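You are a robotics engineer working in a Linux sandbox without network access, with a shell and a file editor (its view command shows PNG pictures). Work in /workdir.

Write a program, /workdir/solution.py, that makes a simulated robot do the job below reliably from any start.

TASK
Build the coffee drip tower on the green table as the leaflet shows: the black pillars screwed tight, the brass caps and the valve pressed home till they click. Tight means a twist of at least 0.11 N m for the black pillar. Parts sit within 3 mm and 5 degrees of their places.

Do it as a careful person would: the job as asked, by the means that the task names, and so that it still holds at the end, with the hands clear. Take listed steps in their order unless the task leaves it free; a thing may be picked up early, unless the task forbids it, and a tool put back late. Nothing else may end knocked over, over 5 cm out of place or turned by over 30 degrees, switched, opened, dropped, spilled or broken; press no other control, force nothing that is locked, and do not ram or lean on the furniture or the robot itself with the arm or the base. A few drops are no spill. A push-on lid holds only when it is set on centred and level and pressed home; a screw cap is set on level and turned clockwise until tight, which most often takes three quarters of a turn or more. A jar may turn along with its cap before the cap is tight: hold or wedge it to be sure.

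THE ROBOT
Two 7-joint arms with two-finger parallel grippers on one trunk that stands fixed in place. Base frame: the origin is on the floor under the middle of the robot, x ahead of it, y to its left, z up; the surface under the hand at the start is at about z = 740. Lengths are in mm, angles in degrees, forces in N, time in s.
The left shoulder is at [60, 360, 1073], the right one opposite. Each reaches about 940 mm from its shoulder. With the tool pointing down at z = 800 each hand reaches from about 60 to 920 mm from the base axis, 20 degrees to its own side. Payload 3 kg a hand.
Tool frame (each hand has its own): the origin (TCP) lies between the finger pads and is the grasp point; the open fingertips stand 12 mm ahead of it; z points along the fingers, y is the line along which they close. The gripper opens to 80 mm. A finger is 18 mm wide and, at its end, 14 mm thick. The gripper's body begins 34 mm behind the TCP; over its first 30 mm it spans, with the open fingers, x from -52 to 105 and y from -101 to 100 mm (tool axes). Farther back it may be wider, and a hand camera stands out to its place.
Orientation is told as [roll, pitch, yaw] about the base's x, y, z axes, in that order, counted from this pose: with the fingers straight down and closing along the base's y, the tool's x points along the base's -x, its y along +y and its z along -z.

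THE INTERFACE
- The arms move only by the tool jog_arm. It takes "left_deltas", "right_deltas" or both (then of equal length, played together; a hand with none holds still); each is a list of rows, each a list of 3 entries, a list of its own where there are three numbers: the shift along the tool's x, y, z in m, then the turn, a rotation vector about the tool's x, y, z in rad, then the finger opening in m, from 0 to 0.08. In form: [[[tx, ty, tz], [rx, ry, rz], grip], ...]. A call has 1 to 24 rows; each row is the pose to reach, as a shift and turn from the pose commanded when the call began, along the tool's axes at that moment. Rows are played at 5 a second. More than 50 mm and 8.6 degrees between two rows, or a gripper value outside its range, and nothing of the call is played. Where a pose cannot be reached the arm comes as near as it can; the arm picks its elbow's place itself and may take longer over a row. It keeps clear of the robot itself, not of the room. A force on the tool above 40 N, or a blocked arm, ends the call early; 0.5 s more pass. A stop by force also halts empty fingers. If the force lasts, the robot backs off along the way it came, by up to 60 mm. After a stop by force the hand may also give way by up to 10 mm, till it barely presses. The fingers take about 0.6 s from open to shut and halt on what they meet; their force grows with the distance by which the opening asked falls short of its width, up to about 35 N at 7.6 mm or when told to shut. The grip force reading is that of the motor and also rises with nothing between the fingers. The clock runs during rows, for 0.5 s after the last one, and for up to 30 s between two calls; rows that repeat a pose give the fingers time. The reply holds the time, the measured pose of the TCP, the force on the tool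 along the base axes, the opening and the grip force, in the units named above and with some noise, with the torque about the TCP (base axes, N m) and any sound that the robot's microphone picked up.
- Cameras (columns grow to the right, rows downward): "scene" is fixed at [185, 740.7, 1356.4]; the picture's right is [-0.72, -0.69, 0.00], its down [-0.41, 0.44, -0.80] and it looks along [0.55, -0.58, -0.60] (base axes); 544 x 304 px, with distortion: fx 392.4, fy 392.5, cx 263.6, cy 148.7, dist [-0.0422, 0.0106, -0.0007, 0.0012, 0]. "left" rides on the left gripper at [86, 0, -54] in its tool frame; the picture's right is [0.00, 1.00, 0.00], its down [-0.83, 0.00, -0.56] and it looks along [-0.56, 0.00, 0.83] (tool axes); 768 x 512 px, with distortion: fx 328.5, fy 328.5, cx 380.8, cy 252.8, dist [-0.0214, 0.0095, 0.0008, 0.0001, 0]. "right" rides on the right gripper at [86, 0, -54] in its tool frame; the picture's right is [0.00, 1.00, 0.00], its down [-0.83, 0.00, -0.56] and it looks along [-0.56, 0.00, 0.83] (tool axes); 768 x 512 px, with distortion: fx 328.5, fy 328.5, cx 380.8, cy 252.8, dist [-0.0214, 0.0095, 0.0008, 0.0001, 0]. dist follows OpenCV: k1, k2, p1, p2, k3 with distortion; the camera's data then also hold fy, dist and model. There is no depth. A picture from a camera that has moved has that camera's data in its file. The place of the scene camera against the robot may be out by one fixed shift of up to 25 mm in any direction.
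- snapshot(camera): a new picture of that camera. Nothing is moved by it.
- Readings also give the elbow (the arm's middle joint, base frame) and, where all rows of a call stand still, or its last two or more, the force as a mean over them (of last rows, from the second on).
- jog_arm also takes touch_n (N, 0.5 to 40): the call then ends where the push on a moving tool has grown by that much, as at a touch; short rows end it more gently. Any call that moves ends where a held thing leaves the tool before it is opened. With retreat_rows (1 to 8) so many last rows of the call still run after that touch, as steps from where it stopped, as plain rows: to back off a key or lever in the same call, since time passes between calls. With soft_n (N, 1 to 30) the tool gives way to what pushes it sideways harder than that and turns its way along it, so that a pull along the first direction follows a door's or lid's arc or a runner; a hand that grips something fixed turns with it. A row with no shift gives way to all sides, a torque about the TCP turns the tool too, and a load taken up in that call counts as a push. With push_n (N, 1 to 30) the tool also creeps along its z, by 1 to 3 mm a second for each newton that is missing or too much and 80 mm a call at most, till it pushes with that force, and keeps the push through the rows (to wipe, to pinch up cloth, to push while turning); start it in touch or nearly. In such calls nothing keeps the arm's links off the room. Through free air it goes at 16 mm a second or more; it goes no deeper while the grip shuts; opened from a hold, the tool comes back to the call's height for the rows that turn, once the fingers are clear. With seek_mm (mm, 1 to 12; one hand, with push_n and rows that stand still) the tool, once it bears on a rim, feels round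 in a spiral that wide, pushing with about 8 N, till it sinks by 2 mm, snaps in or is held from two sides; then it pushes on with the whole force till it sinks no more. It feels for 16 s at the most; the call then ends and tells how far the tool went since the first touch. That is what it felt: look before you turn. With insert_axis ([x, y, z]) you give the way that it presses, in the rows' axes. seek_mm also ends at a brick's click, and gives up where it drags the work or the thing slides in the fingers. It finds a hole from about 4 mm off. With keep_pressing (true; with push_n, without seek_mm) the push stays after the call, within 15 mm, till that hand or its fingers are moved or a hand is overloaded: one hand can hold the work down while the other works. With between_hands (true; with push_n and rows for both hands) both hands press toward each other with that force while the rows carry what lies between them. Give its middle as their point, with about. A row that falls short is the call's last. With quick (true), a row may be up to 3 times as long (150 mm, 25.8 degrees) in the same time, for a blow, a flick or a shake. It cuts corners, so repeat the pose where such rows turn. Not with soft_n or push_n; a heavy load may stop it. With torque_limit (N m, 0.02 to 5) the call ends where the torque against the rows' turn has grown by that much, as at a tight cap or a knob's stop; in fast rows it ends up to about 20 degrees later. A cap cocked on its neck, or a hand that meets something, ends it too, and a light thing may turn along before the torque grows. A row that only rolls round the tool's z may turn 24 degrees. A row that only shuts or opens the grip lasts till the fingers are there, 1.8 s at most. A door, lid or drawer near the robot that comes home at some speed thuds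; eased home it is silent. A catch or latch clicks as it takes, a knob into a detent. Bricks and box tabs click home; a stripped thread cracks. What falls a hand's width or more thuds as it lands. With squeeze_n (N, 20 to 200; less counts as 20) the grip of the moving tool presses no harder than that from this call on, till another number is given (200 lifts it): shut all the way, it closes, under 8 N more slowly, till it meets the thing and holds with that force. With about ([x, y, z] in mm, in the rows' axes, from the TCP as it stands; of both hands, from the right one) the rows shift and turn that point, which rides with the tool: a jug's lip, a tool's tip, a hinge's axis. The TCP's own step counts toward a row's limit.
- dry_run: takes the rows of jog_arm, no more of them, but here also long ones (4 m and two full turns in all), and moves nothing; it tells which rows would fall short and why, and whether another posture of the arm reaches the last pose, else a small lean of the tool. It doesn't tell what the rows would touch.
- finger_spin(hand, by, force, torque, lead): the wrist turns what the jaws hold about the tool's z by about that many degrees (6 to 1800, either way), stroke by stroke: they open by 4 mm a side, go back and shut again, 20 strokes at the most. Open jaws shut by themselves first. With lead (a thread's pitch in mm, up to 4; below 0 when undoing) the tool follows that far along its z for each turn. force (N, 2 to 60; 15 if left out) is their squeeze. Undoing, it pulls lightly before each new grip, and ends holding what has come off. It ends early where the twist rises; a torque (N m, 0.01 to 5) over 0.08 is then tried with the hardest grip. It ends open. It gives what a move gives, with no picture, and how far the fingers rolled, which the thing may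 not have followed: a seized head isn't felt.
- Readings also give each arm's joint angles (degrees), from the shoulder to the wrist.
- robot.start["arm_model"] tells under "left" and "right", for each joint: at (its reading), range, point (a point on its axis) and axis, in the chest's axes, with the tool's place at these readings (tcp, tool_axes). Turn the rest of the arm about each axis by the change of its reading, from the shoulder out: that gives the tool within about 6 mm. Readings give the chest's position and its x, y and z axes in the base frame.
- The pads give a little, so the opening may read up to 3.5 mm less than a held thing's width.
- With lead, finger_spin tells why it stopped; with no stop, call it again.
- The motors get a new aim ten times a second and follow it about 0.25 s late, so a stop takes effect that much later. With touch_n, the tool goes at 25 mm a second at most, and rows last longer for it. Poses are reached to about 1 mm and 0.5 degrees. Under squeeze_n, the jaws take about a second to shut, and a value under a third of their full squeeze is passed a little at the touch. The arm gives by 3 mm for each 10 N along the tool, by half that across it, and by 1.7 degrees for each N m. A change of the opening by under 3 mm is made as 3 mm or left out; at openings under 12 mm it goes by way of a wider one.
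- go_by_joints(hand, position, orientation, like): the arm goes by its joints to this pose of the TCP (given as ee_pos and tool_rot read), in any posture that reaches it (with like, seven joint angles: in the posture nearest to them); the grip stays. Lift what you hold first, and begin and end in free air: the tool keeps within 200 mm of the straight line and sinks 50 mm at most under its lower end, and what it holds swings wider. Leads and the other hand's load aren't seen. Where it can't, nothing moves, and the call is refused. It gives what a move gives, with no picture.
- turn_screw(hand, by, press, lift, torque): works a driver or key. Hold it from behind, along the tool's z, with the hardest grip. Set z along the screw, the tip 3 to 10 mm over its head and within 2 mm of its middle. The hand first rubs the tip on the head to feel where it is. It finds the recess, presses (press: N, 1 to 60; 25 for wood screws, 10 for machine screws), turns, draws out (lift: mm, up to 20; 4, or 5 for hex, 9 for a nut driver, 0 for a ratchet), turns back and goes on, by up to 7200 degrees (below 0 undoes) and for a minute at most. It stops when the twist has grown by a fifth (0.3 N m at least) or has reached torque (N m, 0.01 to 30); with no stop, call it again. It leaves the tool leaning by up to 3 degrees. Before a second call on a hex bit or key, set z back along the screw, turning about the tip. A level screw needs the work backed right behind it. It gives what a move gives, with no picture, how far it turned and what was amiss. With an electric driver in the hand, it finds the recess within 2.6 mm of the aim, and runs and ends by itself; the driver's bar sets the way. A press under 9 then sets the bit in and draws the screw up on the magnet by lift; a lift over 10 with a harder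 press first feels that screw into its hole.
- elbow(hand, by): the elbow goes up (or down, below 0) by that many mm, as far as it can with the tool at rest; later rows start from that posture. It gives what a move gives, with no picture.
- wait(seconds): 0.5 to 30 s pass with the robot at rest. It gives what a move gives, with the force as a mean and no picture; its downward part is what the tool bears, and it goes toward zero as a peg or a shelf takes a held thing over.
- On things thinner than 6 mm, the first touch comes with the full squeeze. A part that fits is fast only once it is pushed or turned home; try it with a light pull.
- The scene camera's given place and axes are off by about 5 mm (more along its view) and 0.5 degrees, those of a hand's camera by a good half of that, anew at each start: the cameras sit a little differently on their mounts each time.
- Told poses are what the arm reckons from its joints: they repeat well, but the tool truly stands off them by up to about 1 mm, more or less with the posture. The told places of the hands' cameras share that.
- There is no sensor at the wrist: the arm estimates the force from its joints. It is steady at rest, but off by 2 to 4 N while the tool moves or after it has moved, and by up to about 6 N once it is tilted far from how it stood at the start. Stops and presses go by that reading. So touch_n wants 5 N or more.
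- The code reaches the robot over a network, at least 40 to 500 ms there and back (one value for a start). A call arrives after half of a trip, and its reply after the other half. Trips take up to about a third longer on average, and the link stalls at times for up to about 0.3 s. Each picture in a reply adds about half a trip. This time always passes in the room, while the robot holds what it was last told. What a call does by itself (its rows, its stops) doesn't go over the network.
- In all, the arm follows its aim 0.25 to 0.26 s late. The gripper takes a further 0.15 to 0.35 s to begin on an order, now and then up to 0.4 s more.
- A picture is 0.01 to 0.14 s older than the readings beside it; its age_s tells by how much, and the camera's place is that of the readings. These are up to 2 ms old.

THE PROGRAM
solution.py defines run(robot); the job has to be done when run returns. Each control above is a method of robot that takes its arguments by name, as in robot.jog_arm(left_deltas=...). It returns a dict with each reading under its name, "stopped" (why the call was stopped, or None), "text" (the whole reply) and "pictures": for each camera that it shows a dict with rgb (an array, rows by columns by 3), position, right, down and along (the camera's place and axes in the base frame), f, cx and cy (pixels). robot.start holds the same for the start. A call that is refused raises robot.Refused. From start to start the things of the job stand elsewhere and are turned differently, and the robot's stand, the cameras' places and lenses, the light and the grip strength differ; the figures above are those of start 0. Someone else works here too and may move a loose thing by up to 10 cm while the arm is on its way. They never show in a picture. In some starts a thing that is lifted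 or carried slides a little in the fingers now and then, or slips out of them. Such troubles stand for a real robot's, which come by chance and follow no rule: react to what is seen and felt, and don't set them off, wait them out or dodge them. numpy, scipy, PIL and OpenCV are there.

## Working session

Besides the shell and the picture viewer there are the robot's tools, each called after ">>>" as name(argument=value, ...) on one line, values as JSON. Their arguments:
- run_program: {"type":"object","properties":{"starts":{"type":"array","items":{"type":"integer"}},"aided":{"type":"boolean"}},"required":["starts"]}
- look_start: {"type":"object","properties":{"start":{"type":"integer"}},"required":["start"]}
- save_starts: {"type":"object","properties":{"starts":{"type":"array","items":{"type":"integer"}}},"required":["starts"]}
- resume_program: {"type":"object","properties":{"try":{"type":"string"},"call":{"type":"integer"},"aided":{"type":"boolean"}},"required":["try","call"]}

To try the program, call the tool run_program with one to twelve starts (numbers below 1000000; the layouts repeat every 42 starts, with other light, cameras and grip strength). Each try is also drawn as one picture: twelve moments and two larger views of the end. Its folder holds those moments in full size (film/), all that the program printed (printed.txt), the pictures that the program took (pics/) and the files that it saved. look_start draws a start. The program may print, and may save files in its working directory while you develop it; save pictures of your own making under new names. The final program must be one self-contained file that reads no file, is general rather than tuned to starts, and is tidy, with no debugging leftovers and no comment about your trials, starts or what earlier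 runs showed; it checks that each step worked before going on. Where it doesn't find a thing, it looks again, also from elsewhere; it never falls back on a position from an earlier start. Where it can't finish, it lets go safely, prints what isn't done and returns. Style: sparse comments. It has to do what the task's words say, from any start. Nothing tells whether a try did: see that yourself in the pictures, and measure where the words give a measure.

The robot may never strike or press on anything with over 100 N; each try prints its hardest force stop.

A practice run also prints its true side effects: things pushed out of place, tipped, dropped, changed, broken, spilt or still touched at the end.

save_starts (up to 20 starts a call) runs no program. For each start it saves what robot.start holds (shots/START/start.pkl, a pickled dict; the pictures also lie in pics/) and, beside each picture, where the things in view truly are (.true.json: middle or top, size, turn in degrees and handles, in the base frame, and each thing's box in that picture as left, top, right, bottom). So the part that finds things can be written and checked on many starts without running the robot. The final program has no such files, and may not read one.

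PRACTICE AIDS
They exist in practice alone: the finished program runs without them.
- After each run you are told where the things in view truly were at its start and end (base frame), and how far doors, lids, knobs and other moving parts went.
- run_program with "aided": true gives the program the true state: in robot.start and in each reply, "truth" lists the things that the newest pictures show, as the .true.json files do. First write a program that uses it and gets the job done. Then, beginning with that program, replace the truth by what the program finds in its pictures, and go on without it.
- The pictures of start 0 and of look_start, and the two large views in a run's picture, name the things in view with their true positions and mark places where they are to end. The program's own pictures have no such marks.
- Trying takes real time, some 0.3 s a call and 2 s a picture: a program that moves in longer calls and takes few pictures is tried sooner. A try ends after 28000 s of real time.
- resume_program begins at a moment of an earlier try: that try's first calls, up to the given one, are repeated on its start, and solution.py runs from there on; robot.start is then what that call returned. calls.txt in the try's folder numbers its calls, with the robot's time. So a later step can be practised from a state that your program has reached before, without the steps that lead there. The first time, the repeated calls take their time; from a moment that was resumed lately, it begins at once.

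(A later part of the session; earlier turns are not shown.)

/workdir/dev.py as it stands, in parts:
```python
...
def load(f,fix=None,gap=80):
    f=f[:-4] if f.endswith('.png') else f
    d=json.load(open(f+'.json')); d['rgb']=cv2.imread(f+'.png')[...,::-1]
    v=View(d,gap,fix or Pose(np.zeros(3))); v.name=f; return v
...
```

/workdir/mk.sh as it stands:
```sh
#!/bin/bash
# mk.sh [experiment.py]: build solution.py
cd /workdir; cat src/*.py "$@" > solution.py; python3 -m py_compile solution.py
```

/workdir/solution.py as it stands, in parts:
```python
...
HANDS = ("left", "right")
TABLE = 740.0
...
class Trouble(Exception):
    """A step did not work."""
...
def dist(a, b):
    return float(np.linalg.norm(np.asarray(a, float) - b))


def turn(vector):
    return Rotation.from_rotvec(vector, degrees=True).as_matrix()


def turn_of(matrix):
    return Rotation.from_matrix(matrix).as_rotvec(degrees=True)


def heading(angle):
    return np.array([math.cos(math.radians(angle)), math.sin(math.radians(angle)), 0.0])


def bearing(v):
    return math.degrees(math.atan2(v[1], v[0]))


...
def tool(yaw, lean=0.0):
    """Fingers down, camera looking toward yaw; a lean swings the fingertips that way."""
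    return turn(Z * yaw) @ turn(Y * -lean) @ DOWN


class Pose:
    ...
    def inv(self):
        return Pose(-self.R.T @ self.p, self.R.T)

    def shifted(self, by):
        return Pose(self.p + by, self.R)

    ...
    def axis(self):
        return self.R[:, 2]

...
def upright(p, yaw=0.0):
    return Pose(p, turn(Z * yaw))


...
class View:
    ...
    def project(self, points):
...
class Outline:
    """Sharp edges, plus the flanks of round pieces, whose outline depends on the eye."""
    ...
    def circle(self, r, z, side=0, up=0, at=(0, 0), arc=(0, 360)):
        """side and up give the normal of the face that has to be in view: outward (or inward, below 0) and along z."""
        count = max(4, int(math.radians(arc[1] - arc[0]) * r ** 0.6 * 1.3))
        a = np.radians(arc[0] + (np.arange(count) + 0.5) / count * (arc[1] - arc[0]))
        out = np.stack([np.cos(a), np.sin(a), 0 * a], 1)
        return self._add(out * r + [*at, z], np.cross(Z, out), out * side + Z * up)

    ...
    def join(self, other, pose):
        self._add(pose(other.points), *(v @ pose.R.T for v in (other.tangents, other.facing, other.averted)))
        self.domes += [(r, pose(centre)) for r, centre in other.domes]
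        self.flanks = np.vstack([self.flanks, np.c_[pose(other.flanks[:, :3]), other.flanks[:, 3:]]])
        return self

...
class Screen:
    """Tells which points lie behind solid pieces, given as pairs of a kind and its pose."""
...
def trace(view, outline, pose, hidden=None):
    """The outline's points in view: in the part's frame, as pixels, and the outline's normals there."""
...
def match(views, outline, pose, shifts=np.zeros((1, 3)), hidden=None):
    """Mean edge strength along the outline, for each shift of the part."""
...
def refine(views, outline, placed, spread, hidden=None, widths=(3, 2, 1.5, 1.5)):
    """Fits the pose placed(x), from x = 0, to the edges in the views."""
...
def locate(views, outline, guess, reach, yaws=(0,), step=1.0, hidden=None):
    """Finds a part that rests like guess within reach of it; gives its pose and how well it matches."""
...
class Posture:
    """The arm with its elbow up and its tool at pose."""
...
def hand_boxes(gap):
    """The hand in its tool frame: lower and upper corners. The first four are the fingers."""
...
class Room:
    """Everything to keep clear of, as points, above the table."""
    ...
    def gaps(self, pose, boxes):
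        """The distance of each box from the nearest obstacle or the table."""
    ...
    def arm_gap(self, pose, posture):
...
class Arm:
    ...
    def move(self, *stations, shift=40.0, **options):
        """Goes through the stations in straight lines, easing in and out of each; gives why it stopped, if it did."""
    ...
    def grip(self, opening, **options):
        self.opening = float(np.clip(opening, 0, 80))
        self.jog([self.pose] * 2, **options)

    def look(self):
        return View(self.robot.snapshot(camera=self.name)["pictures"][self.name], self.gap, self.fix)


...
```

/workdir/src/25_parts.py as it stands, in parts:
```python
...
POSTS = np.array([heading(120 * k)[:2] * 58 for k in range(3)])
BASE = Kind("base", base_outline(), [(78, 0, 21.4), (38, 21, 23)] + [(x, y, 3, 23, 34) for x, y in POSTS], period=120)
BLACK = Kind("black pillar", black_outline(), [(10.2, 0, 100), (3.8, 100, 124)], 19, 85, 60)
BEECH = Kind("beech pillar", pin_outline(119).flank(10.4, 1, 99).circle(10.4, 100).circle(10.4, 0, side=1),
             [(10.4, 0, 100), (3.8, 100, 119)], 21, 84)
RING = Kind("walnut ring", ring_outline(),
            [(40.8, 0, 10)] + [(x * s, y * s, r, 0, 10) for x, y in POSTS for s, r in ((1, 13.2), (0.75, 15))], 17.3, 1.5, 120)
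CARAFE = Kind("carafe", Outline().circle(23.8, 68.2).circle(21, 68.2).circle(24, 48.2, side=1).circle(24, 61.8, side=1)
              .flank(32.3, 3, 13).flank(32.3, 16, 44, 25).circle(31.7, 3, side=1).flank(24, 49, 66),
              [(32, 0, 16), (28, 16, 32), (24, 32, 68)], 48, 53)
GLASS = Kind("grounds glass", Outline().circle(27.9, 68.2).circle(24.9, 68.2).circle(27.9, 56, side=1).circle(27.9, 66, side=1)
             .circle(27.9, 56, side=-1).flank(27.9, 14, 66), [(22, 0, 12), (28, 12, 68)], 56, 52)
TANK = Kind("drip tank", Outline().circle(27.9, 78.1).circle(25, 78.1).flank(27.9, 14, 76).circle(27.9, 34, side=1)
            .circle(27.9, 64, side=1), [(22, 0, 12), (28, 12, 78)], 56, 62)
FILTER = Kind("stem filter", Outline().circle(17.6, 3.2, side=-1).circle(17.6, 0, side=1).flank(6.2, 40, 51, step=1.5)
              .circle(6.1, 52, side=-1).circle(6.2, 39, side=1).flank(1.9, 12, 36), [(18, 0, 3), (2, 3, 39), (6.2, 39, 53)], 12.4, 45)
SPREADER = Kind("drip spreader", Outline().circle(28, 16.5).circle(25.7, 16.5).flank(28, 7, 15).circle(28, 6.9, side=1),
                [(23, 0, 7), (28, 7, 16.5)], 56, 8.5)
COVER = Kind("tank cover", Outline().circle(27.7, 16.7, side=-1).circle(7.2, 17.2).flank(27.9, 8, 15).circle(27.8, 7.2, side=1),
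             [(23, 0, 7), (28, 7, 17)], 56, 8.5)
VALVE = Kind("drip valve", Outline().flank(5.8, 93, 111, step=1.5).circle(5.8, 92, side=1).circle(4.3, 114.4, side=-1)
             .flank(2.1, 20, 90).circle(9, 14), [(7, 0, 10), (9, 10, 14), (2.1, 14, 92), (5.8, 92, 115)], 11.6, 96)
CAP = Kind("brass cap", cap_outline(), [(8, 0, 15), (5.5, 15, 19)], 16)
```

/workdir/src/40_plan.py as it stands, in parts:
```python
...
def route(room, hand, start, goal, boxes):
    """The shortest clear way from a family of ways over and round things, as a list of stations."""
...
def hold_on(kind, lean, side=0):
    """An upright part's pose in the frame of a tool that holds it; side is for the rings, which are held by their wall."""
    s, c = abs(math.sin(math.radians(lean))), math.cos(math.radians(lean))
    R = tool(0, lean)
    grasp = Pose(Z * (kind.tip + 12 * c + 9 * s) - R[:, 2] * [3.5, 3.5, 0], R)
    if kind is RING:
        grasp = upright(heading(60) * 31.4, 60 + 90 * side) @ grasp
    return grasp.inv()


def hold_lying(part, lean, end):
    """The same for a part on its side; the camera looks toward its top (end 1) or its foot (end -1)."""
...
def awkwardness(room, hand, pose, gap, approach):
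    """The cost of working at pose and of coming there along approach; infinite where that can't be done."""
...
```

View /workdir/tmp/m.png

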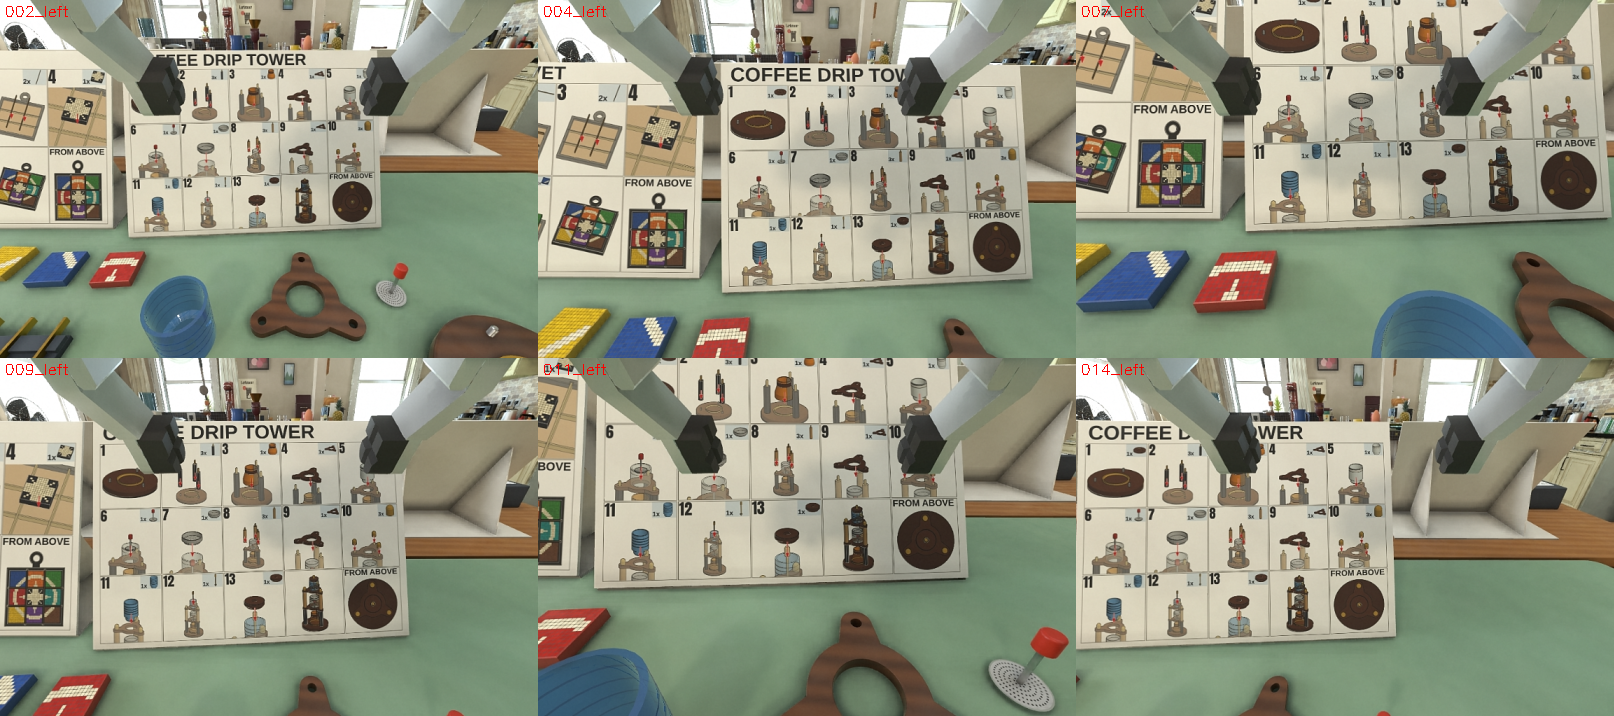

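```bash
cd /workdir && python3 - <<'E'
import re
s=open('src/40_plan.py').read()
s=s.replace("    R = tool(0, lean)\n    grasp","    R = tool(30 if kind is BLACK else 0, lean)\n    grasp")
open('src/40_plan.py','w').write(s)
s=open('src/25_parts.py').read()
s=s.replace("17.3, 1.5, 120)","19.3, 1.5, 120)")
open('src/25_parts.py','w').write(s)
E
cat > src/50_job.py <<'E'
# ---------------------------------------------------------------- the job

PARK = {"left": Pose([330, 500, 1100], tool(0)), "right": Pose([330, -500, 1100], tool(0))}
NUDGES = [np.zeros(3), np.zeros(3)] + [heading(a) * r for r in (1.2, 2.2) for a in (0, 180, 90, 270)]


class Part:
    def __init__(self, kind, pose, floor=TABLE):
        self.kind, self.pose, self.floor = kind, pose, floor

    @property
    def lying(self):
        return self.pose.axis[2] < 0.7


class Step:
    """A part's place on the base; it engages over the last entry mm, guided by the parts of these steps."""

    def __init__(self, kind, z, entry, guides, post=None):
        self.kind, self.entry, self.guides = kind, entry, guides
        self.seat = upright([*((0, 0) if post is None else POSTS[post]), z])
        self.done = False


def leaflet():
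    base = Step(BASE, 0, 0, [])
    base.done = True
    black = [Step(BLACK, 23, 11, [base], k) for k in range(3)]
    carafe = Step(CARAFE, 23, 6, [base] + black)
    low = Step(RING, 123, 24, black)
    glass = Step(GLASS, 121, 12, [low])
    inside = [Step(FILTER, 125, 9, [glass]), Step(SPREADER, 182, 7, [glass])]
    beech = [Step(BEECH, 133, 14, [low, black[k]], k) for k in range(3)]
    high = Step(RING, 233, 19, beech)
    caps = [Step(CAP, 243, 9, [beech[k]], k) for k in range(3)]
    tank = Step(TANK, 231, 12, [high])
    valve = Step(VALVE, 225, 10, [tank])
    return [base, *black, carafe, low, glass, *inside, *beech, high, *caps, tank, valve, Step(COVER, 302, 38, [tank, valve])]


def outline_of(steps):
    outline = Outline()
    for step in steps:
        outline.join(step.kind.outline, step.seat)
    return outline


def alike(pose, period):
    return [pose @ upright([0, 0, 0], a) for a in range(0, 360, period or 15)]


class Job:
    def __init__(self, robot):
        state = dict(robot.start)
        self.arms = {name: Arm(robot, name, state) for name in HANDS}
        self.steps = leaflet()
        self.base = None
        self.loose = []
        self.clutter = np.zeros((0, 3))

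    def things(self, without=None):
        tower = [(step.kind, self.base @ step.seat) for step in self.steps if step.done and self.base]
        return tower + [(part.kind, part.pose) for part in self.loose if part is not without]

    def room(self, without=None):
        return Room(np.vstack([self.clutter] + [pose(kind.skin) for kind, pose in self.things(without)]))

    def screen(self, arm, view, near, without=None):
        things = [(kind, pose) for kind, pose in self.things(without) if dist(pose.p[:2], near[:2]) < 190]
        return Screen(things + ([(arm.part.kind, view.tool @ arm.hold)] if arm.part else []))

    def travel(self, arm, goal):
        for other in self.arms.values():
            if other is not arm and goal is not PARK[arm.name] and dist(other.pose.p, PARK[other.name].p) > 30:
                self.travel(other, PARK[other.name])
        way = route(self.room(), arm.name, arm.pose, goal, arm.boxes)
        if way is None:
            raise Trouble("no clear way for the " + arm.name + " arm")
        stopped = arm.move(*way)
        if stopped or dist(arm.pose.p, goal.p) > 3 or np.linalg.norm(turn_of(arm.pose.R.T @ goal.R)) > 2:
            raise Trouble("the " + arm.name + " arm did not get there: " + (stopped or "out of reach"))

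    def holds(self, part):
        if part.lying:
            return [(hold_lying(part, lean, 1), (lean + 40) / 5) for lean in (-40, -34, -28)]
        leans = (0,) if part.kind is BLACK else (0, 10, -10, 20, -20, 30, -30)
        return [(hold_on(part.kind, lean, side), (lean / 12) ** 2) for lean in leans for side in ((1, -1) if part.kind is RING else (0,))]

    def easiest(self, room, hand, poses, hold, gap, rise):
        back = hold.inv()
        return min(((awkwardness(room, hand, pose @ back, gap, Z * rise), pose) for pose in poses), key=lambda option: option[0])

    def rise(self, step):
        """How far above its place a part has to start so as to pass everything."""
        return {CARAFE: 130, FILTER: 75, VALVE: 90}.get(step.kind, step.entry + 35)

    def plan(self, step):
        options = []
        for part in [part for part in self.loose if part.kind is step.kind]:
            room, kind = self.room(part), part.kind
            for hand, (hold, cost) in itertools.product(HANDS, self.holds(part)):
                if options and cost > min(option[0] for option in options):
                    continue
                pick, start = self.easiest(room, hand, [part.pose] if part.lying else alike(part.pose, kind.period), hold, kind.width + 16, 60)
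                if pick < math.inf:
                    seats = alike(self.base @ step.seat, 120 if kind is RING else 0)
                    put, end = self.easiest(room, hand, seats, hold, kind.width + (2 if kind is FILTER else 8), self.rise(step))
                    options.append((cost + pick + put, hand, part, hold, start, end))
        return min(options, key=lambda option: option[0])

    def take(self, arm, part, hold):
        kind = part.kind
        arm.opening = kind.width + 16
        self.travel(arm, (part.pose @ hold.inv()).shifted(Z * 60))
        view = arm.look()
        yaws = np.arange(-12, 13, 3) if kind.period or part.lying else (0,)
        pose, score = locate([view], kind.outline, part.pose, 7, yaws, hidden=self.screen(arm, view, part.pose.p, part))
        if score < 0.35:
            raise Trouble("the " + kind.name + " is not where it was")
        part.pose = pose
        grasp = pose @ hold.inv()
        if arm.move(grasp.shifted(Z * 35)) or arm.move(grasp, shift=5, touch_n=9):
            arm.move(grasp.shifted(Z * 60))
            raise Trouble("the fingers met something on the way to the " + kind.name)
        arm.grip(0)
        if abs(arm.gap - kind.width + 1) > 3:
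            arm.grip(kind.width + 16)
            arm.move(grasp.shifted(Z * 60))
            raise Trouble("the fingers missed the " + kind.name)
        self.loose.remove(part)
        arm.part, arm.hold = part, arm.pose.inv() @ pose
        arm.move(arm.pose.shifted(Z * 20), shift=6)
        arm.move(arm.pose.shifted(Z * 40))

    def check_hold(self, arm, view):
        """Measures how the part sits in the fingers."""
        kind = arm.part.kind
        if arm.gap < kind.width - 5:
            raise Trouble("the " + kind.name + " slipped out")
        start = view.tool @ arm.hold
        pose = refine([view], kind.outline, lambda x: view.tool @ Pose(x[:3], turn(x[3:])) @ arm.hold,
                      (0.5, 0.2, 0.3, 0.3, 0.7, 0.5 if kind.period or kind is CAP else 1e-3))
        arm.hold = view.tool.inv() @ pose
        return float(match([view], kind.outline, pose)[0])

    def check_tower(self, arm, view, step):
        """Finds the tower again and gives the step's place."""
        hidden = self.screen(arm, view, self.base.p)
        self.base, score = locate([view], outline_of(s for s in self.steps if s.done), self.base, 5, np.arange(-4, 5, 2), hidden=hidden)
        guides = refine([view], outline_of(step.guides), lambda x: self.base @ upright([x[0], x[1], 0], x[2]),
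                        (0.5, 0.5, 0.4 if step.kind is RING else 1e-3), self.screen(arm, view, self.base.p), (2.5, 1.5, 1.5))
        return guides @ step.seat

    def insert(self, arm, step, end):
        """Lowers the held part into its place, turned as in end."""
        spin = round((end.yaw - self.base.yaw) / 5) * 5
        self.travel(arm, (end @ arm.hold.inv()).shifted(Z * self.rise(step)))
        for nudge in NUDGES:
            view = arm.look()
            self.check_hold(arm, view)
            goal = (self.check_tower(arm, view, step) @ upright([0, 0, 0], spin) @ arm.hold.inv()).shifted(nudge)
            arm.move(Pose([*goal.p[:2], arm.pose.p[2]], goal.R))
            if not arm.move(goal.shifted(Z * (step.entry + 4)), shift=5, touch_n=8):
                arm.move(goal.shifted(Z * -4), shift=1.3, touch_n=6)
            short = arm.pose.p[2] - goal.p[2]
            if short < (6.5 if step.kind is BLACK else 3):
                return short
            arm.move(arm.pose.shifted(Z * (self.rise(step) - short)), shift=10)
        raise Trouble("the " + step.kind.name + " does not go into its place")

    def release(self, arm, rise):
        kind = arm.part.kind
        arm.grip(kind.width + (3 if kind is FILTER else 8))
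        arm.part = arm.hold = None
        arm.move(arm.pose.shifted(Z * 25), shift=8)
        arm.move(arm.pose.shifted(Z * (rise - 25)))

    def screw(self, arm):
        for _ in range(3):
            reply = arm.call("finger_spin", hand=arm.name, by=1800, force=25, torque=0.18, lead=1.0)
            if "torque asked" in reply["text"]:
                break
        arm.opening = arm.gap

    def do(self, step):
        cost, hand, part, hold, start, end = self.plan(step)
        if cost == math.inf:
            raise Trouble("no way to take and place the " + step.kind.name)
        arm, part.pose = self.arms[hand], start
        self.take(arm, part, hold)
        self.insert(arm, step, end)
        if step.kind is BLACK:
            self.screw(arm)
        self.release(arm, 130 if step.kind is CARAFE else 55)
        step.done = True


E
cat > exp/util.py <<'E'
np.set_printoptions(precision=2,suppress=True,linewidth=170)
import pickle,base64,zlib,time,functools
def brief(r,h,tag=''):
    skip=('chest','left' if h=='right' else 'right',h+'_elbow',h+'_joint',h+' joints',h+'_ft_force')
    print(tag,' | '.join(l.replace(h+'_','') for l in r['text'].split('\n') if not l.startswith(skip)),'F',r.get(h+'_ft_force'))
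    return r
def tr(r,name,near):
    T=[t for t in r.get('truth',[]) if name in t['name']]
    if T:
        t=min(T,key=lambda t:dist(t['centre'][:2],np.array(near[:2]))); print('   truth',t['name'],t['centre'],t['yaw'],t['tilt'],t['foot_top_z'])
N={'calls':0,'img':0}
def overlay(view,items,name,size=420,pad=25):
    pxs=[trace(view,o,p,h)[1] for o,p,h in items]; px=np.vstack(pxs+[view.project(items[0][1].p[None])] if not len(pxs[0]) else pxs[:1])
    c=(px.min(0)+px.max(0))/2; w=min((px.max(0)-px.min(0)).max()+2*pad,700); s=size/w
    M=np.array([[-s,0,size/2+s*c[0]],[0,-s,size/2+s*c[1]]])
    im=cv2.warpAffine(np.ascontiguousarray(view.rgb[...,::-1]),M,(size,size),flags=cv2.INTER_CUBIC)
    for q,col in zip(pxs,[(255,0,255),(0,255,255),(255,255,0)]):
        for p in q@M[:,:2].T+M[:,2]: cv2.circle(im,(int(p[0]*8),int(p[1]*8)),7,col,-1,cv2.LINE_AA,3)
    N['img']+=1; cv2.imwrite('d%03d_%s.jpg'%(N['img'],name.replace(' ','_')),im)
_call=Arm.call
def call(self,control,**a):
    r=_call(self,control,**a); N['calls']+=1
    extra=[l for l in r['text'].split('\n') if not l.startswith(('chest','left','right','clock','truth'))]
    if extra and any(extra): print('    [%s %s]'%(control,self.name),' | '.join(extra)[:260],'z',round(self.pose.p[2],1),'F',self.force)
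    return r
Arm.call=call
def relative(hold,ref):
    d=hold@ref.inv(); return '%s %s'%(d.p,turn_of(d.R))
def snapshot_state(job):
    kinds={k:v for k,v in globals().items() if isinstance(v,Kind)}; name={id(v):k for k,v in kinds.items()}
    P=lambda p:(p.p.tolist(),p.R.tolist())
    return dict(base=P(job.base),steps=[(s.done,P(s.seat)) for s in job.steps],loose=[(name[id(p.kind)],P(p.pose),p.floor) for p in job.loose],
        fix={h:P(a.fix) for h,a in job.arms.items()},opening={h:a.opening for h,a in job.arms.items()},clutter=np.round(job.clutter).astype(np.int16).tolist())
def restore(job,d):
    job.base=Pose(*d['base']); job.loose=[Part(globals()[k],Pose(*p),f) for k,p,f in d['loose']]; job.clutter=np.array(d['clutter'],float)
    for s,(done,seat) in zip(job.steps,d['steps']):
        s.done=done
    for h,a in job.arms.items(): a.fix=Pose(*d['fix'][h]); a.opening=d['opening'][h]
def checkpoint(job,tag):
    clock=job.arms['left'].state['clock']
    pickle.dump((clock,snapshot_state(job)),open('cp_%s.pkl'%tag,'wb')); print('== checkpoint',tag,'clock',clock)
E
cat > exp/known0.py <<'E'
CAL={'left':[0.26,1.208,0.938,-0.074,0.13,-0.052],'right':[0.163,2.159,-4.491,-0.224,0.12,-0.025]}
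def lying_cap(x,y,h):
    R=turn(Z*h)@turn(Y*101); return Part(CAP,Pose(np.array([x,y,748.0])-R[:,2]*10,R))
def known0(job):
    for h in HANDS: job.arms[h].fix=Pose(CAL[h][:3],turn(CAL[h][3:]))
    job.base=upright([679.7,109.5,740]); U=lambda k,x,y,z=740,yaw=0:Part(k,upright([x,y,z],yaw),z)
    job.loose=[U(BLACK,x,y,752,26) for x,y in((625,-14),(621.3,-69.5),(618,-124))]+[U(BEECH,x,y,752) for x,y in((695,-19),(691,-74),(687.3,-129.3))]+[
      U(VALVE,579.1,-172.2,755),U(RING,501.1,260.7,740,-1.8),U(RING,815,287,740,-1.8),U(CARAFE,636.8,486.2),U(GLASS,630.9,379.8),U(TANK,738,414.4),U(FILTER,796.2,178),
      U(SPREADER,789.3,-101.4),U(COVER,534.7,117.9),lying_cap(683,-279,48),lying_cap(768,-244,59),lying_cap(798,-34,6)]
    g=lambda x0,x1,y0,y1,z:[(x,y,z) for x in np.arange(x0,x1+1,12) for y in np.arange(y0,y1+1,12)]
    job.clutter=np.array(g(560,720,-195,10,752)+[(950+0.35*dz,y,740+dz) for dz in range(0,260,15) for y in range(100,900,15)]+g(700,900,490,800,760),float)
E
cat > exp/hooks.py <<'E'
def hook(name):
    def deco(f):
        old=getattr(Job,name)
        setattr(Job,name,lambda self,*a,**k:f(old,self,*a,**k))
    return deco
@hook('plan')
def _(old,self,step):
    t=time.process_time(); r=old(self,step); cost,hand,part,hold,start,end=r
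    g,e=start@hold.inv(),end@hold.inv()
    D=lambda g:'yaw %.0f lean %.0f'%(bearing(g.R[:,1])-90,np.degrees(np.arcsin(-g.R[2,0])))
    print('PLAN',step.kind.name,hand,'cost %.1f'%cost,'pick',part.pose.p,D(g),'put',D(e),'%.1fs'%(time.process_time()-t)); return r
@hook('take')
def _(old,self,arm,part,hold):
    p0=part.pose; old(self,arm,part,hold); print('  took: moved',part.pose.p-p0.p,'gap',arm.gap,'hold',relative(arm.hold,hold))
@hook('check_hold')
def _(old,self,arm,view):
    h0=arm.hold; s=old(self,arm,view); print('  hold',relative(arm.hold,h0),'score %.2f gap %.1f'%(s,arm.gap)); return s
@hook('check_tower')
def _(old,self,arm,view,step):
    b0=self.base; r=old(self,arm,view,step); hid=self.screen(arm,view,self.base.p); g=r@step.seat.inv()
    print('  tower',self.base.p[:2],'%.1f'%self.base.yaw,'guides',g.p[:2]-self.base.p[:2],'%.1f'%(g.yaw-self.base.yaw),'score %.2f %.2f'%(match([view],outline_of(s for s in self.steps if s.done),self.base,hidden=hid)[0],match([view],outline_of(step.guides),g,hidden=hid)[0]))
    items=[(outline_of(s for s in self.steps if s.done),self.base,hid)]
    if arm.part: items.append((arm.part.kind.outline,view.tool@arm.hold,None))
    overlay(view,items,step.kind.name,size=700); return r
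@hook('insert')
def _(old,self,arm,step,end):
    s=old(self,arm,step,end); print('  inserted: short %.1f'%s); return s
E
cat > exp/e4.py <<'E'
def run(robot):
    job=Job(robot); known0(job)
    for i,step in enumerate(job.steps):
        if step.done: continue
        try: job.do(step)
        except Trouble as e: print('TROUBLE',e); return
        checkpoint(job,'%02d'%i)
        if i==5: return
E
./mk.sh exp/util.py exp/known0.py exp/hooks.py exp/e4.py
cat > tmp/t1.py <<'E'
exec(open('/workdir/solution.py').read())
r=pickle.load(open('/workdir/shots/0/start.pkl','rb'))
class R: start=r
job=Job(R); known0(job)
for step in job.steps[1:]:
    cost,hand,part,hold,start,end=job.plan(step)
    job.loose.remove(part); step.done=True
E
python3 tmp/t1.py
```

```text
PLAN black pillar left cost 3.0 pick [625. -14. 752.] yaw -64 lean -0 put yaw -0 lean -0 0.3s
PLAN black pillar left cost 3.1 pick [ 618. -124.  752.] yaw -124 lean -0 put yaw -15 lean -0 0.3s
PLAN black pillar right cost 2.8 pick [621.3 -69.5 752. ] yaw -4 lean -0 put yaw 75 lean -0 0.2s
PLAN carafe left cost inf pick [636.8 486.2 740. ] yaw -45 lean -0 put yaw 0 lean -0 0.5s
PLAN walnut ring right cost 5.6 pick [501.1 260.7 740. ] yaw 88 lean -0 put yaw 90 lean -0 0.5s
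PLAN grounds glass left cost 1.6 pick [630.9 379.8 740. ] yaw 0 lean -0 put yaw 0 lean -0 0.4s
PLAN stem filter left cost inf pick [796.2 178.  740. ] yaw -135 lean -0 put yaw 0 lean -0 0.4s
PLAN drip spreader right cost 10.1 pick [ 789.3 -101.4  740. ] yaw -180 lean -0 put yaw 30 lean -0 0.4s
PLAN beech pillar left cost 2.6 pick [691. -74. 752.] yaw -60 lean -0 put yaw 0 lean -0 2.0s
PLAN beech pillar right cost 3.0 pick [ 687.3 -129.3  752. ] yaw 60 lean 10 put yaw 30 lean 10 1.8s
PLAN beech pillar right cost 2.4 pick [695. -19. 752.] yaw 90 lean -0 put yaw 60 lean -0 0.8s
PLAN walnut ring left cost 5.8 pick [815. 287. 740.] yaw 88 lean -0 put yaw -30 lean -0 0.1s
PLAN brass cap right cost inf pick [ 676.43 -286.29  749.91] yaw 48 lean -40 put yaw 0 lean 61 0.1s
PLAN brass cap right cost inf pick [ 762.94 -252.41  749.91] yaw 59 lean -28 put yaw 0 lean 73 0.0sTraceback (most recent call last):
  File "/workdir/tmp/t1.py", line 6, in <module>
    cost,hand,part,hold,start,end=job.plan(step)
                                  ~~~~~~~~^^^^^^
  File "<string>", line 935, in <lambda>
  File "<string>", line 939, in _
  File "<string>", line 791, in plan
ValueError: min() iterable argument is empty
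```

```bash
cd /workdir && cat > tmp/t2.py <<'E'
exec(open('/workdir/solution.py').read())
r=pickle.load(open('/workdir/shots/0/start.pkl','rb'))
class R: start=r
job=Job(R); known0(job)
for s in job.steps[:4]: s.done=True
job.loose=[p for p in job.loose if p.kind is not BLACK]
room=job.room()
step=job.steps[4]
for lean in (0,10,20,-10,-20):
  for yaw in (60,-60,180,0):
    g=job.base@step.seat@upright([0,0,0],yaw)@hold_on(CARAFE,lean).inv()
    P=Posture('left',g); print(lean,yaw,P.feasible,room.gaps(g,hand_boxes(56)),room.arm_gap(g,P))
for p in job.loose:
    if p.kind is CAP:
        room=job.room(p)
        for lean in (-40,-34,-28):
            g=p.pose@hold_lying(p,lean,1).inv()
            for h in HANDS:
                P=Posture(h,g); print(p.pose.p,lean,h,P.feasible,np.round([P.span,P.bend,P.roll,P.spin]),room.gaps(g,hand_boxes(32)),room.arm_gap(g,P))
E
python3 tmp/t2.py
```

```text
0 60 True [11.37 11.37  8.3   8.3   0.   16.   19.95 11.09  7.   45.  ] 40.0
0 -60 True [11.37 11.37  8.3   8.3   0.   16.   19.95 11.09  7.   45.  ] 40.0
0 180 True [11.37 11.37  8.3   8.3   0.   16.   19.95 11.09  7.   45.  ] 40.0
0 0 True [11.37 11.37  8.3   8.3   0.   16.    2.2  46.75 41.03 45.  ] 40.0
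10 60 True [10.99 10.99 10.11 10.11  7.32 14.09 23.06 12.27  0.   36.65] 39.838114338663374
10 -60 True [10.99 10.99 10.11 10.11  7.32 14.09 23.06 12.27  0.   36.65] 39.83811433866339
10 180 True [10.99 10.99 10.11 10.11  7.32 14.01 23.06 12.27  0.   36.63] 39.791674034968906
10 0 True [11.14 11.14  2.76  2.76  0.   12.67 11.37 51.55 40.67 41.67] 40.0
20 60 True [ 9.65  9.65 11.86 11.86 11.55  2.89 25.56 17.22  0.   30.08] 29.69463652538562
20 -60 True [ 9.65  9.65 11.86 11.86 11.55  2.89 25.56 17.22  0.   30.09] 29.69463652538562
20 180 True [ 9.65  9.65 11.86 11.86 11.43  3.08 25.43 17.22  0.   30.04] 29.68292138365348
20 0 True [10.7  10.7   0.    0.    0.   10.96 20.56 55.67 42.37 39.96] 40.0
-10 60 True [11.14 11.14  2.76  2.76  0.   12.69 20.14  1.66 18.8  41.69] 40.0
-10 -60 True [11.14 11.14  2.76  2.76  0.   12.69 20.14  1.66 18.8  41.69] 40.0
-10 180 True [11.14 11.14  2.76  2.76  0.   12.67 20.14  1.53 18.77 41.67] 40.0
-10 0 True [10.99 10.99 10.11 10.11  7.32 14.01  0.   44.36 42.92 36.63] 39.791674034968906
-20 60 True [10.7  10.7   0.    0.    0.   11.01 22.   10.86 31.76 40.01] 40.0
-20 -60 True [10.7  10.7   0.    0.    0.   11.01 22.   10.86 31.76 29.91] 40.0
-20 180 True [10.7  10.7   0.    0.    0.   10.96 22.   10.83 31.72 39.96] 40.0
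-20 0 True [ 9.65  9.65 11.86 11.86 11.43  3.08  0.   38.99 46.56 30.04] 29.68292138365348
[ 676.43 -286.29  749.91] -40 left False [821.  76.  41. -72.] [ 1.2   1.2  13.26 13.26 18.11 35.31 13.58 97.57 78.95  6.8 ] -23.890369482678032
[ 676.43 -286.29  749.91] -40 right True [674.  85.  21.  25.] [ 1.2   1.2  13.26 13.26 18.11 35.31 13.58 97.57 78.95  6.8 ] 22.62968851319981
[ 676.43 -286.29  749.91] -34 left False [817.  74.  36. -75.] [ 1.2   1.2  14.45 14.45 21.74 42.88 16.17 94.31 81.52  6.8 ] -14.082075999358217
[ 676.43 -286.29  749.91] -34 right True [654.  76.  19.  25.] [ 1.2   1.2  14.45 14.45 21.74 42.88 16.17 94.31 81.52  6.8 ] 36.711869214842025
[ 676.43 -286.29  749.91] -28 left False [815.  72.  29. -78.] [ 1.2   1.2  15.51 15.51 25.16 48.46 20.53 90.02 83.22  6.8 ] -2.7854081525997856
[ 676.43 -286.29  749.91] -28 right True [635.  68.  17.  26.] [ 1.2   1.2  15.51 15.51 25.16 48.46 20.53 90.02 83.22  6.8 ] 40.0
[ 762.94 -252.41  749.91] -40 left False [845.  72.  43. -77.] [ 1.2   1.2  13.26 13.26 15.85 47.29 14.16 97.57 78.95 27.92] 15.833799197627684
[ 762.94 -252.41  749.91] -40 right False [745. 100.  26.  39.] [ 1.2   1.2  13.26 13.26 15.85 47.29 14.16 97.57 78.95 27.92] 18.177560189114686
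[ 762.94 -252.41  749.91] -34 left False [844.  71.  36. -80.] [ 1.2   1.2  14.45 14.45 15.85 55.9  21.09 94.31 81.52 37.85] 21.818951098363314
[ 762.94 -252.41  749.91] -34 right False [728.  95.  23.  40.] [ 1.2   1.2  14.45 14.45 15.85 55.9  21.09 94.31 81.52 37.85] 26.239557691870914
[ 762.94 -252.41  749.91] -28 left False [843.  70.  30. -84.] [ 1.2   1.2  15.51 15.51 15.85 64.49 27.81 87.85 83.22 37.85] 25.334336211813664
[ 762.94 -252.41  749.91] -28 right True [711.  83.  19.  38.] [ 1.2   1.2  15.51 15.51 15.85 64.49 27.81 87.85 83.22 37.85] 29.251293478587
[788.24 -35.03 749.91] -40 left False [887. 106.  19. -29.] [ 1.2   1.2  13.26  6.08 27.71 53.06 14.16 40.58 78.9  44.42] 40.0
[788.24 -35.03 749.91] -40 right False [874. 110.  10. -15.] [ 1.2   1.2  13.26  6.08 27.71 53.06 14.16 40.58 78.9  44.42] 40.0
[788.24 -35.03 749.91] -34 left False [866. 101.  16. -29.] [ 1.2   1.2  14.45  6.07 28.31 60.46 21.09 29.17 71.81 57.67] 40.0
[788.24 -35.03 749.91] -34 right False [852. 104.   9. -15.] [ 1.2   1.2  14.45  6.07 28.31 60.46 21.09 29.17 71.81 57.67] 40.0
[788.24 -35.03 749.91] -28 left False [846.  96.  14. -29.] [ 1.2   1.2  15.51  6.01 28.87 67.22 27.81 20.19 62.14 67.18] 40.0
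[788.24 -35.03 749.91] -28 right False [829.  98.   7. -15.] [ 1.2   1.2  15.51  6.01 28.87 67.22 27.81 20.19 62.14 67.18] 40.0
```

```bash
cd /workdir && python3 - <<'E'
s=open('src/25_parts.py').read()
s=s.replace("(24, 32, 68)], 48, 53)","(24, 32, 68)], 48, 57)").replace("(6.2, 39, 53)], 12.4, 45)","(6.2, 39, 53)], 12.4, 46)")
open('src/25_parts.py','w').write(s)
s=open('src/50_job.py').read()
s=s.replace("leans = (0,) if part.kind is BLACK else (0, 10, -10, 20, -20, 30, -30)","leans = (0,) if part.kind in (BLACK, FILTER) else (0, 6, 12, -10, 20, -20, 28, -30)")
s=s.replace("seats = alike(self.base @ step.seat, 120 if kind is RING else 0)","seats = alike((self.base @ step.seat).shifted(Z * 22 * (kind is FILTER)), 120 if kind is RING else 0)")
s=s.replace("FILTER: 75","FILTER: 80")
open('src/50_job.py','w').write(s)
E
./mk.sh exp/util.py exp/known0.py exp/hooks.py exp/e4.py; python3 tmp/t1.py 2>&1 | head -12
```

```text
PLAN black pillar left cost 3.0 pick [625. -14. 752.] yaw -64 lean -0 put yaw -0 lean -0 0.3s
PLAN black pillar left cost 3.1 pick [ 618. -124.  752.] yaw -124 lean -0 put yaw -15 lean -0 0.3s
PLAN black pillar right cost 2.8 pick [621.3 -69.5 752. ] yaw -4 lean -0 put yaw 75 lean -0 0.2s
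PLAN carafe left cost 6.8 pick [636.8 486.2 740. ] yaw -45 lean 6 put yaw -60 lean 6 0.7s
PLAN walnut ring right cost 5.6 pick [501.1 260.7 740. ] yaw 28 lean 6 put yaw 30 lean 6 0.6s
PLAN grounds glass left cost 1.6 pick [630.9 379.8 740. ] yaw 0 lean -0 put yaw 0 lean -0 0.5s
PLAN stem filter left cost 6.1 pick [796.2 178.  740. ] yaw -135 lean -0 put yaw -15 lean -0 0.2s
PLAN drip spreader right cost 9.8 pick [ 789.3 -101.4  740. ] yaw -225 lean 6 put yaw 30 lean 6 0.5s
PLAN beech pillar left cost 2.6 pick [691. -74. 752.] yaw -60 lean -0 put yaw 0 lean -0 2.6s
PLAN beech pillar left cost 2.9 pick [ 687.3 -129.3  752. ] yaw -30 lean 6 put yaw -45 lean 6 2.1s
PLAN beech pillar right cost 2.3 pick [695. -19. 752.] yaw 75 lean 6 put yaw 60 lean 6 1.1s
PLAN walnut ring left cost 5.8 pick [815. 287. 740.] yaw 88 lean -0 put yaw -30 lean -0 0.1s
```

>>> run_program(starts=[0], aided=true)

```text
start 0: the program ran to its end; ended at 457 s after 85 calls; force stops 0; side effects: none; picture: runs/011_start0/film.png
truly, at the start (base frame, mm): beech pillar middle [695.0, -19.0, 811.0], turned -94.0 degrees; beech pillar middle [691.0, -74.0, 811.0], turned -94.0 degrees; beech pillar middle [688.0, -128.0, 811.0], turned -94.0 degrees; walnut ring middle [494.0, 274.0, 745.0], turned 28.0 degrees; walnut ring middle [801.0, 288.0, 745.0], turned -92.0 degrees; amber carafe middle [637.0, 487.0, 774.0], turned -18.0 degrees; grounds glass middle [631.0, 380.0, 774.0], turned 113.0 degrees; blue drip tank middle [738.0, 415.0, 779.0], turned 90.0 degrees; stem filter middle [796.0, 178.0, 766.0], turned -166.0 degrees; drip spreader middle [790.0, -100.0, 748.0], turned -30.0 degrees; tank cover middle [535.0, 118.0, 748.0], turned -176.0 degrees; black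 pillar middle [625.0, -14.0, 814.0], turned -94.0 degrees; brass cap middle [768.0, -244.0, 748.0], turned 59.0 degrees; black pillar middle [622.0, -69.0, 814.0], turned -94.0 degrees; brass cap middle [683.0, -278.0, 748.0], turned 47.0 degrees; black pillar middle [618.0, -124.0, 814.0], turned -94.0 degrees
truly, at the end (base frame, mm): beech pillar middle [691.0, -74.0, 811.0], turned -94.0 degrees; beech pillar middle [688.0, -128.0, 811.0], turned -94.0 degrees; walnut ring middle [674.0, 124.0, 868.0], turned 22.0 degrees; walnut ring middle [801.0, 288.0, 745.0], turned -92.0 degrees; amber carafe middle [680.0, 110.0, 797.0], turned -41.0 degrees; grounds glass middle [631.0, 380.0, 774.0], turned 113.0 degrees; blue drip tank middle [738.0, 415.0, 779.0], turned 90.0 degrees; stem filter middle [796.0, 178.0, 766.0], turned -166.0 degrees; tank cover middle [535.0, 118.0, 748.0], turned -176.0 degrees; black pillar middle [737.0, 104.0, 825.0], turned -33.0 degrees; black pillar middle [645.0, 65.0, 825.0], turned -19.0 degrees; black pillar middle [657.0, 164.0, 825.0], turned 11.0 degrees; drip valve middle [579.0, -171.0, 812.0], turned -94.0 degrees; tower base middle [680.0, 111.0, 757.0], turned -97.0 degrees; peg board middle [623.0, -91.0, 753.0], turned -94.0 degrees; tower leaflet middle [1000.0, 357.0, 873.0], turned -87.0 degrees
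2.61] -5.4 guides [-0.01 -0.01] -0.0 score 0.85 0.85
    [jog_arm left] stopped in row 11 (left hand): the force on the tool changed by as much as was asked; the commanded pose now lies on the row's line, as far along as the tool got z 863.2 F [ 2.3 -0.6  0.6]
  inserted: short 3.9
    [finger_spin left] fingers rolled: 1120.0 | strokes: 7 z 861.0 F [ 0.5 -1.2 -1. ]
    [finger_spin left] fingers rolled: 312.0 | strokes: 4 | stopped: the twist at the wrist rose to the torque asked for z 860.2 F [ 3.  -0.5  0.2]
== checkpoint 02 clock 251.3
PLAN black pillar right cost 2.7 pick [621.3 -69.5 752. ] yaw -4 lean -0 put yaw 70 lean -0 0.2s
  took: moved [-0.13 -0.2   0.  ] gap 18.7 hold [ 0.25  0.39 -0.6 ] [0.   0.   0.46]
  hold [ 0.09 -0.55 -0.03] [-0.58 -0.    0.02] score 0.84 gap 18.7
  tower [680.21 113.53] -6.0 guides [-0.04  0.01] 0.0 score 0.82 0.85
    [jog_arm right] stopped in row 12 (right hand): the force on the tool changed by as much as was asked; the commanded pose now lies on the row's line, as far along as the tool got z 863.5 F [1.4 3.  1.5]
  inserted: short 4.2
    [finger_spin right] fingers rolled: 1050.0 | strokes: 7 z 860.1 F [2.  1.7 0.7]
    [finger_spin right] fingers rolled: 364.0 | strokes: 5 | stopped: the twist at the wrist rose to the torque asked for z 858.4 F [1.9 0.9 0.7]
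== checkpoint 03 clock 388.2
PLAN carafe left cost 6.9 pick [636.8 486.2 740. ] yaw -45 lean 6 put yaw -66 lean 6 0.6s
  took: moved [0.35 0.04 0.  ] gap 47.5 hold [-0.15  0.13 -0.06] [-0.01 -0.   -0.1 ]
  hold [ 0.51 -0.27  0.12] [ 0.08  0.08 -0.  ] score 0.77 gap 47.5
  tower [679.8  110.29] -7.6 guides [0.06 0.01] 0.0 score 0.75 0.76
    [jog_arm left] stopped in row 12 (left hand): the force on the tool changed by as much as was asked; the commanded pose now lies on the row's line, as far along as the tool got z 833.0 F [ 0.9 -0.6  0.4]
  inserted: short 0.1
== checkpoint 04 clock 423.2
PLAN walnut ring right cost 5.5 pick [501.1 260.7 740. ] yaw 88 lean -0 put yaw 82 lean -0 0.5s
  took: moved [-0.03 -0.98  0.  ] gap 18.0 hold [-0.18 -0.08 -0.3 ] [ 0.    0.   -0.05]
  hold [-0.17 -0.3  -0.13] [-0.32 -0.28  1.24] score 0.65 gap 18.0
  tower [679.47 109.58] -7.3 guides [0.07 0.15] -0.0 score 0.75 0.71
    [jog_arm right] stopped in row 24 (right hand): the force on the tool changed by as much as was asked; the commanded pose now lies on the row's line, as far along as the tool got z 876.5 F [0.7 3.2 0.8]
  inserted: short 0.4
== checkpoint 05 clock 456.4
```

```bash
cd /workdir && head -22 runs/011_start0/printed.txt | cut -c1-220; ls runs/011_start0; cat runs/011_start0/calls.txt | sed -n '1,30p'
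```

```text
PLAN black pillar left cost 3.0 pick [625. -14. 752.] yaw -64 lean -0 put yaw -0 lean -0 0.3s
  took: moved [ 0.31 -0.15  0.  ] gap 18.7 hold [ 0.04 -0.42 -0.2 ] [ 0.2  -0.    0.07]
  hold [0.07 0.24 0.17] [0.06 0.13 0.09] score 0.86 gap 18.7
  tower [679.97 110.05] -0.0 guides [ 0. -0.] 0.0 score 0.87 0.87
    [jog_arm left] stopped in row 13 (left hand): the force on the tool changed by as much as was asked; the commanded pose now lies on the row's line, as far along as the tool got z 863.7 F [2.  0.1 0.9]
  inserted: short 3.8
    [finger_spin left] fingers rolled: 1130.0 | strokes: 7 z 860.9 F [ 1.  -1.4 -0.1]
    [finger_spin left] fingers rolled: 287.0 | strokes: 4 | stopped: the twist at the wrist rose to the torque asked for z 859.4 F [ 2.2 -2.8  1.2]
== checkpoint 01 clock 126.0
PLAN black pillar left cost 3.1 pick [ 618. -124.  752.] yaw -124 lean -0 put yaw -15 lean -0 0.3s
  took: moved [-0.8  0.2  0. ] gap 18.7 hold [-0.53  0.11 -0.7 ] [-0.   -0.2   0.14]
  hold [ 0.34 -0.27  0.01] [-0.08  0.13 -0.04] score 0.85 gap 18.7
  tower [682.11 112.61] -5.4 guides [-0.01 -0.01] -0.0 score 0.85 0.85
    [jog_arm left] stopped in row 11 (left hand): the force on the tool changed by as much as was asked; the commanded pose now lies on the row's line, as far along as the tool got z 863.2 F [ 2.3 -0.6  0.6]
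  inserted: short 3.9
    [finger_spin left] fingers rolled: 1120.0 | strokes: 7 z 861.0 F [ 0.5 -1.2 -1. ]
    [finger_spin left] fingers rolled: 312.0 | strokes: 4 | stopped: the twist at the wrist rose to the torque asked for z 860.2 F [ 3.  -0.5  0.2]
== checkpoint 02 clock 251.3
PLAN black pillar right cost 2.7 pick [621.3 -69.5 752. ] yaw -4 lean -0 put yaw 70 lean -0 0.2s
  took: moved [-0.13 -0.2   0.  ] gap 18.7 hold [ 0.25  0.39 -0.6 ] [0.   0.   0.46]
  hold [ 0.09 -0.55 -0.03] [-0.58 -0.    0.02] score 0.84 gap 18.7
  tower [680.21 113.53] -6.0 guides [-0.04  0.01] 0.0 score 0.82 0.85
calls.txt
cp_01.pkl
cp_02.pkl
cp_03.pkl
cp_04.pkl
cp_05.pkl
d001_black_pillar.jpg
d002_black_pillar.jpg
d003_black_pillar.jpg
d004_carafe.jpg
d005_walnut_ring.jpg
film
film.png
pics
printed.txt
solution.py
1 3.5 s jog_arm
2 6.5 s jog_arm
3 6.6 s snapshot
4 7.7 s jog_arm
5 9.9 s jog_arm
6 11.4 s jog_arm
7 12.8 s jog_arm
8 13.7 s jog_arm
9 16.6 s jog_arm
10 16.8 s snapshot
11 17.9 s jog_arm
12 19.9 s jog_arm
13 23.1 s jog_arm
14 86.9 s finger_spin
15 122.2 s finger_spin
16 123.7 s jog_arm
17 125.2 s jog_arm
18 126.0 s jog_arm
19 129.4 s jog_arm
20 129.6 s snapshot
21 130.6 s jog_arm
22 132.9 s jog_arm
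23 134.3 s jog_arm
24 135.8 s jog_arm
25 136.7 s jog_arm
26 142.1 s jog_arm
27 142.2 s snapshot
28 143.3 s jog_arm
29 145.3 s jog_arm
30 148.2 s jog_arm
```

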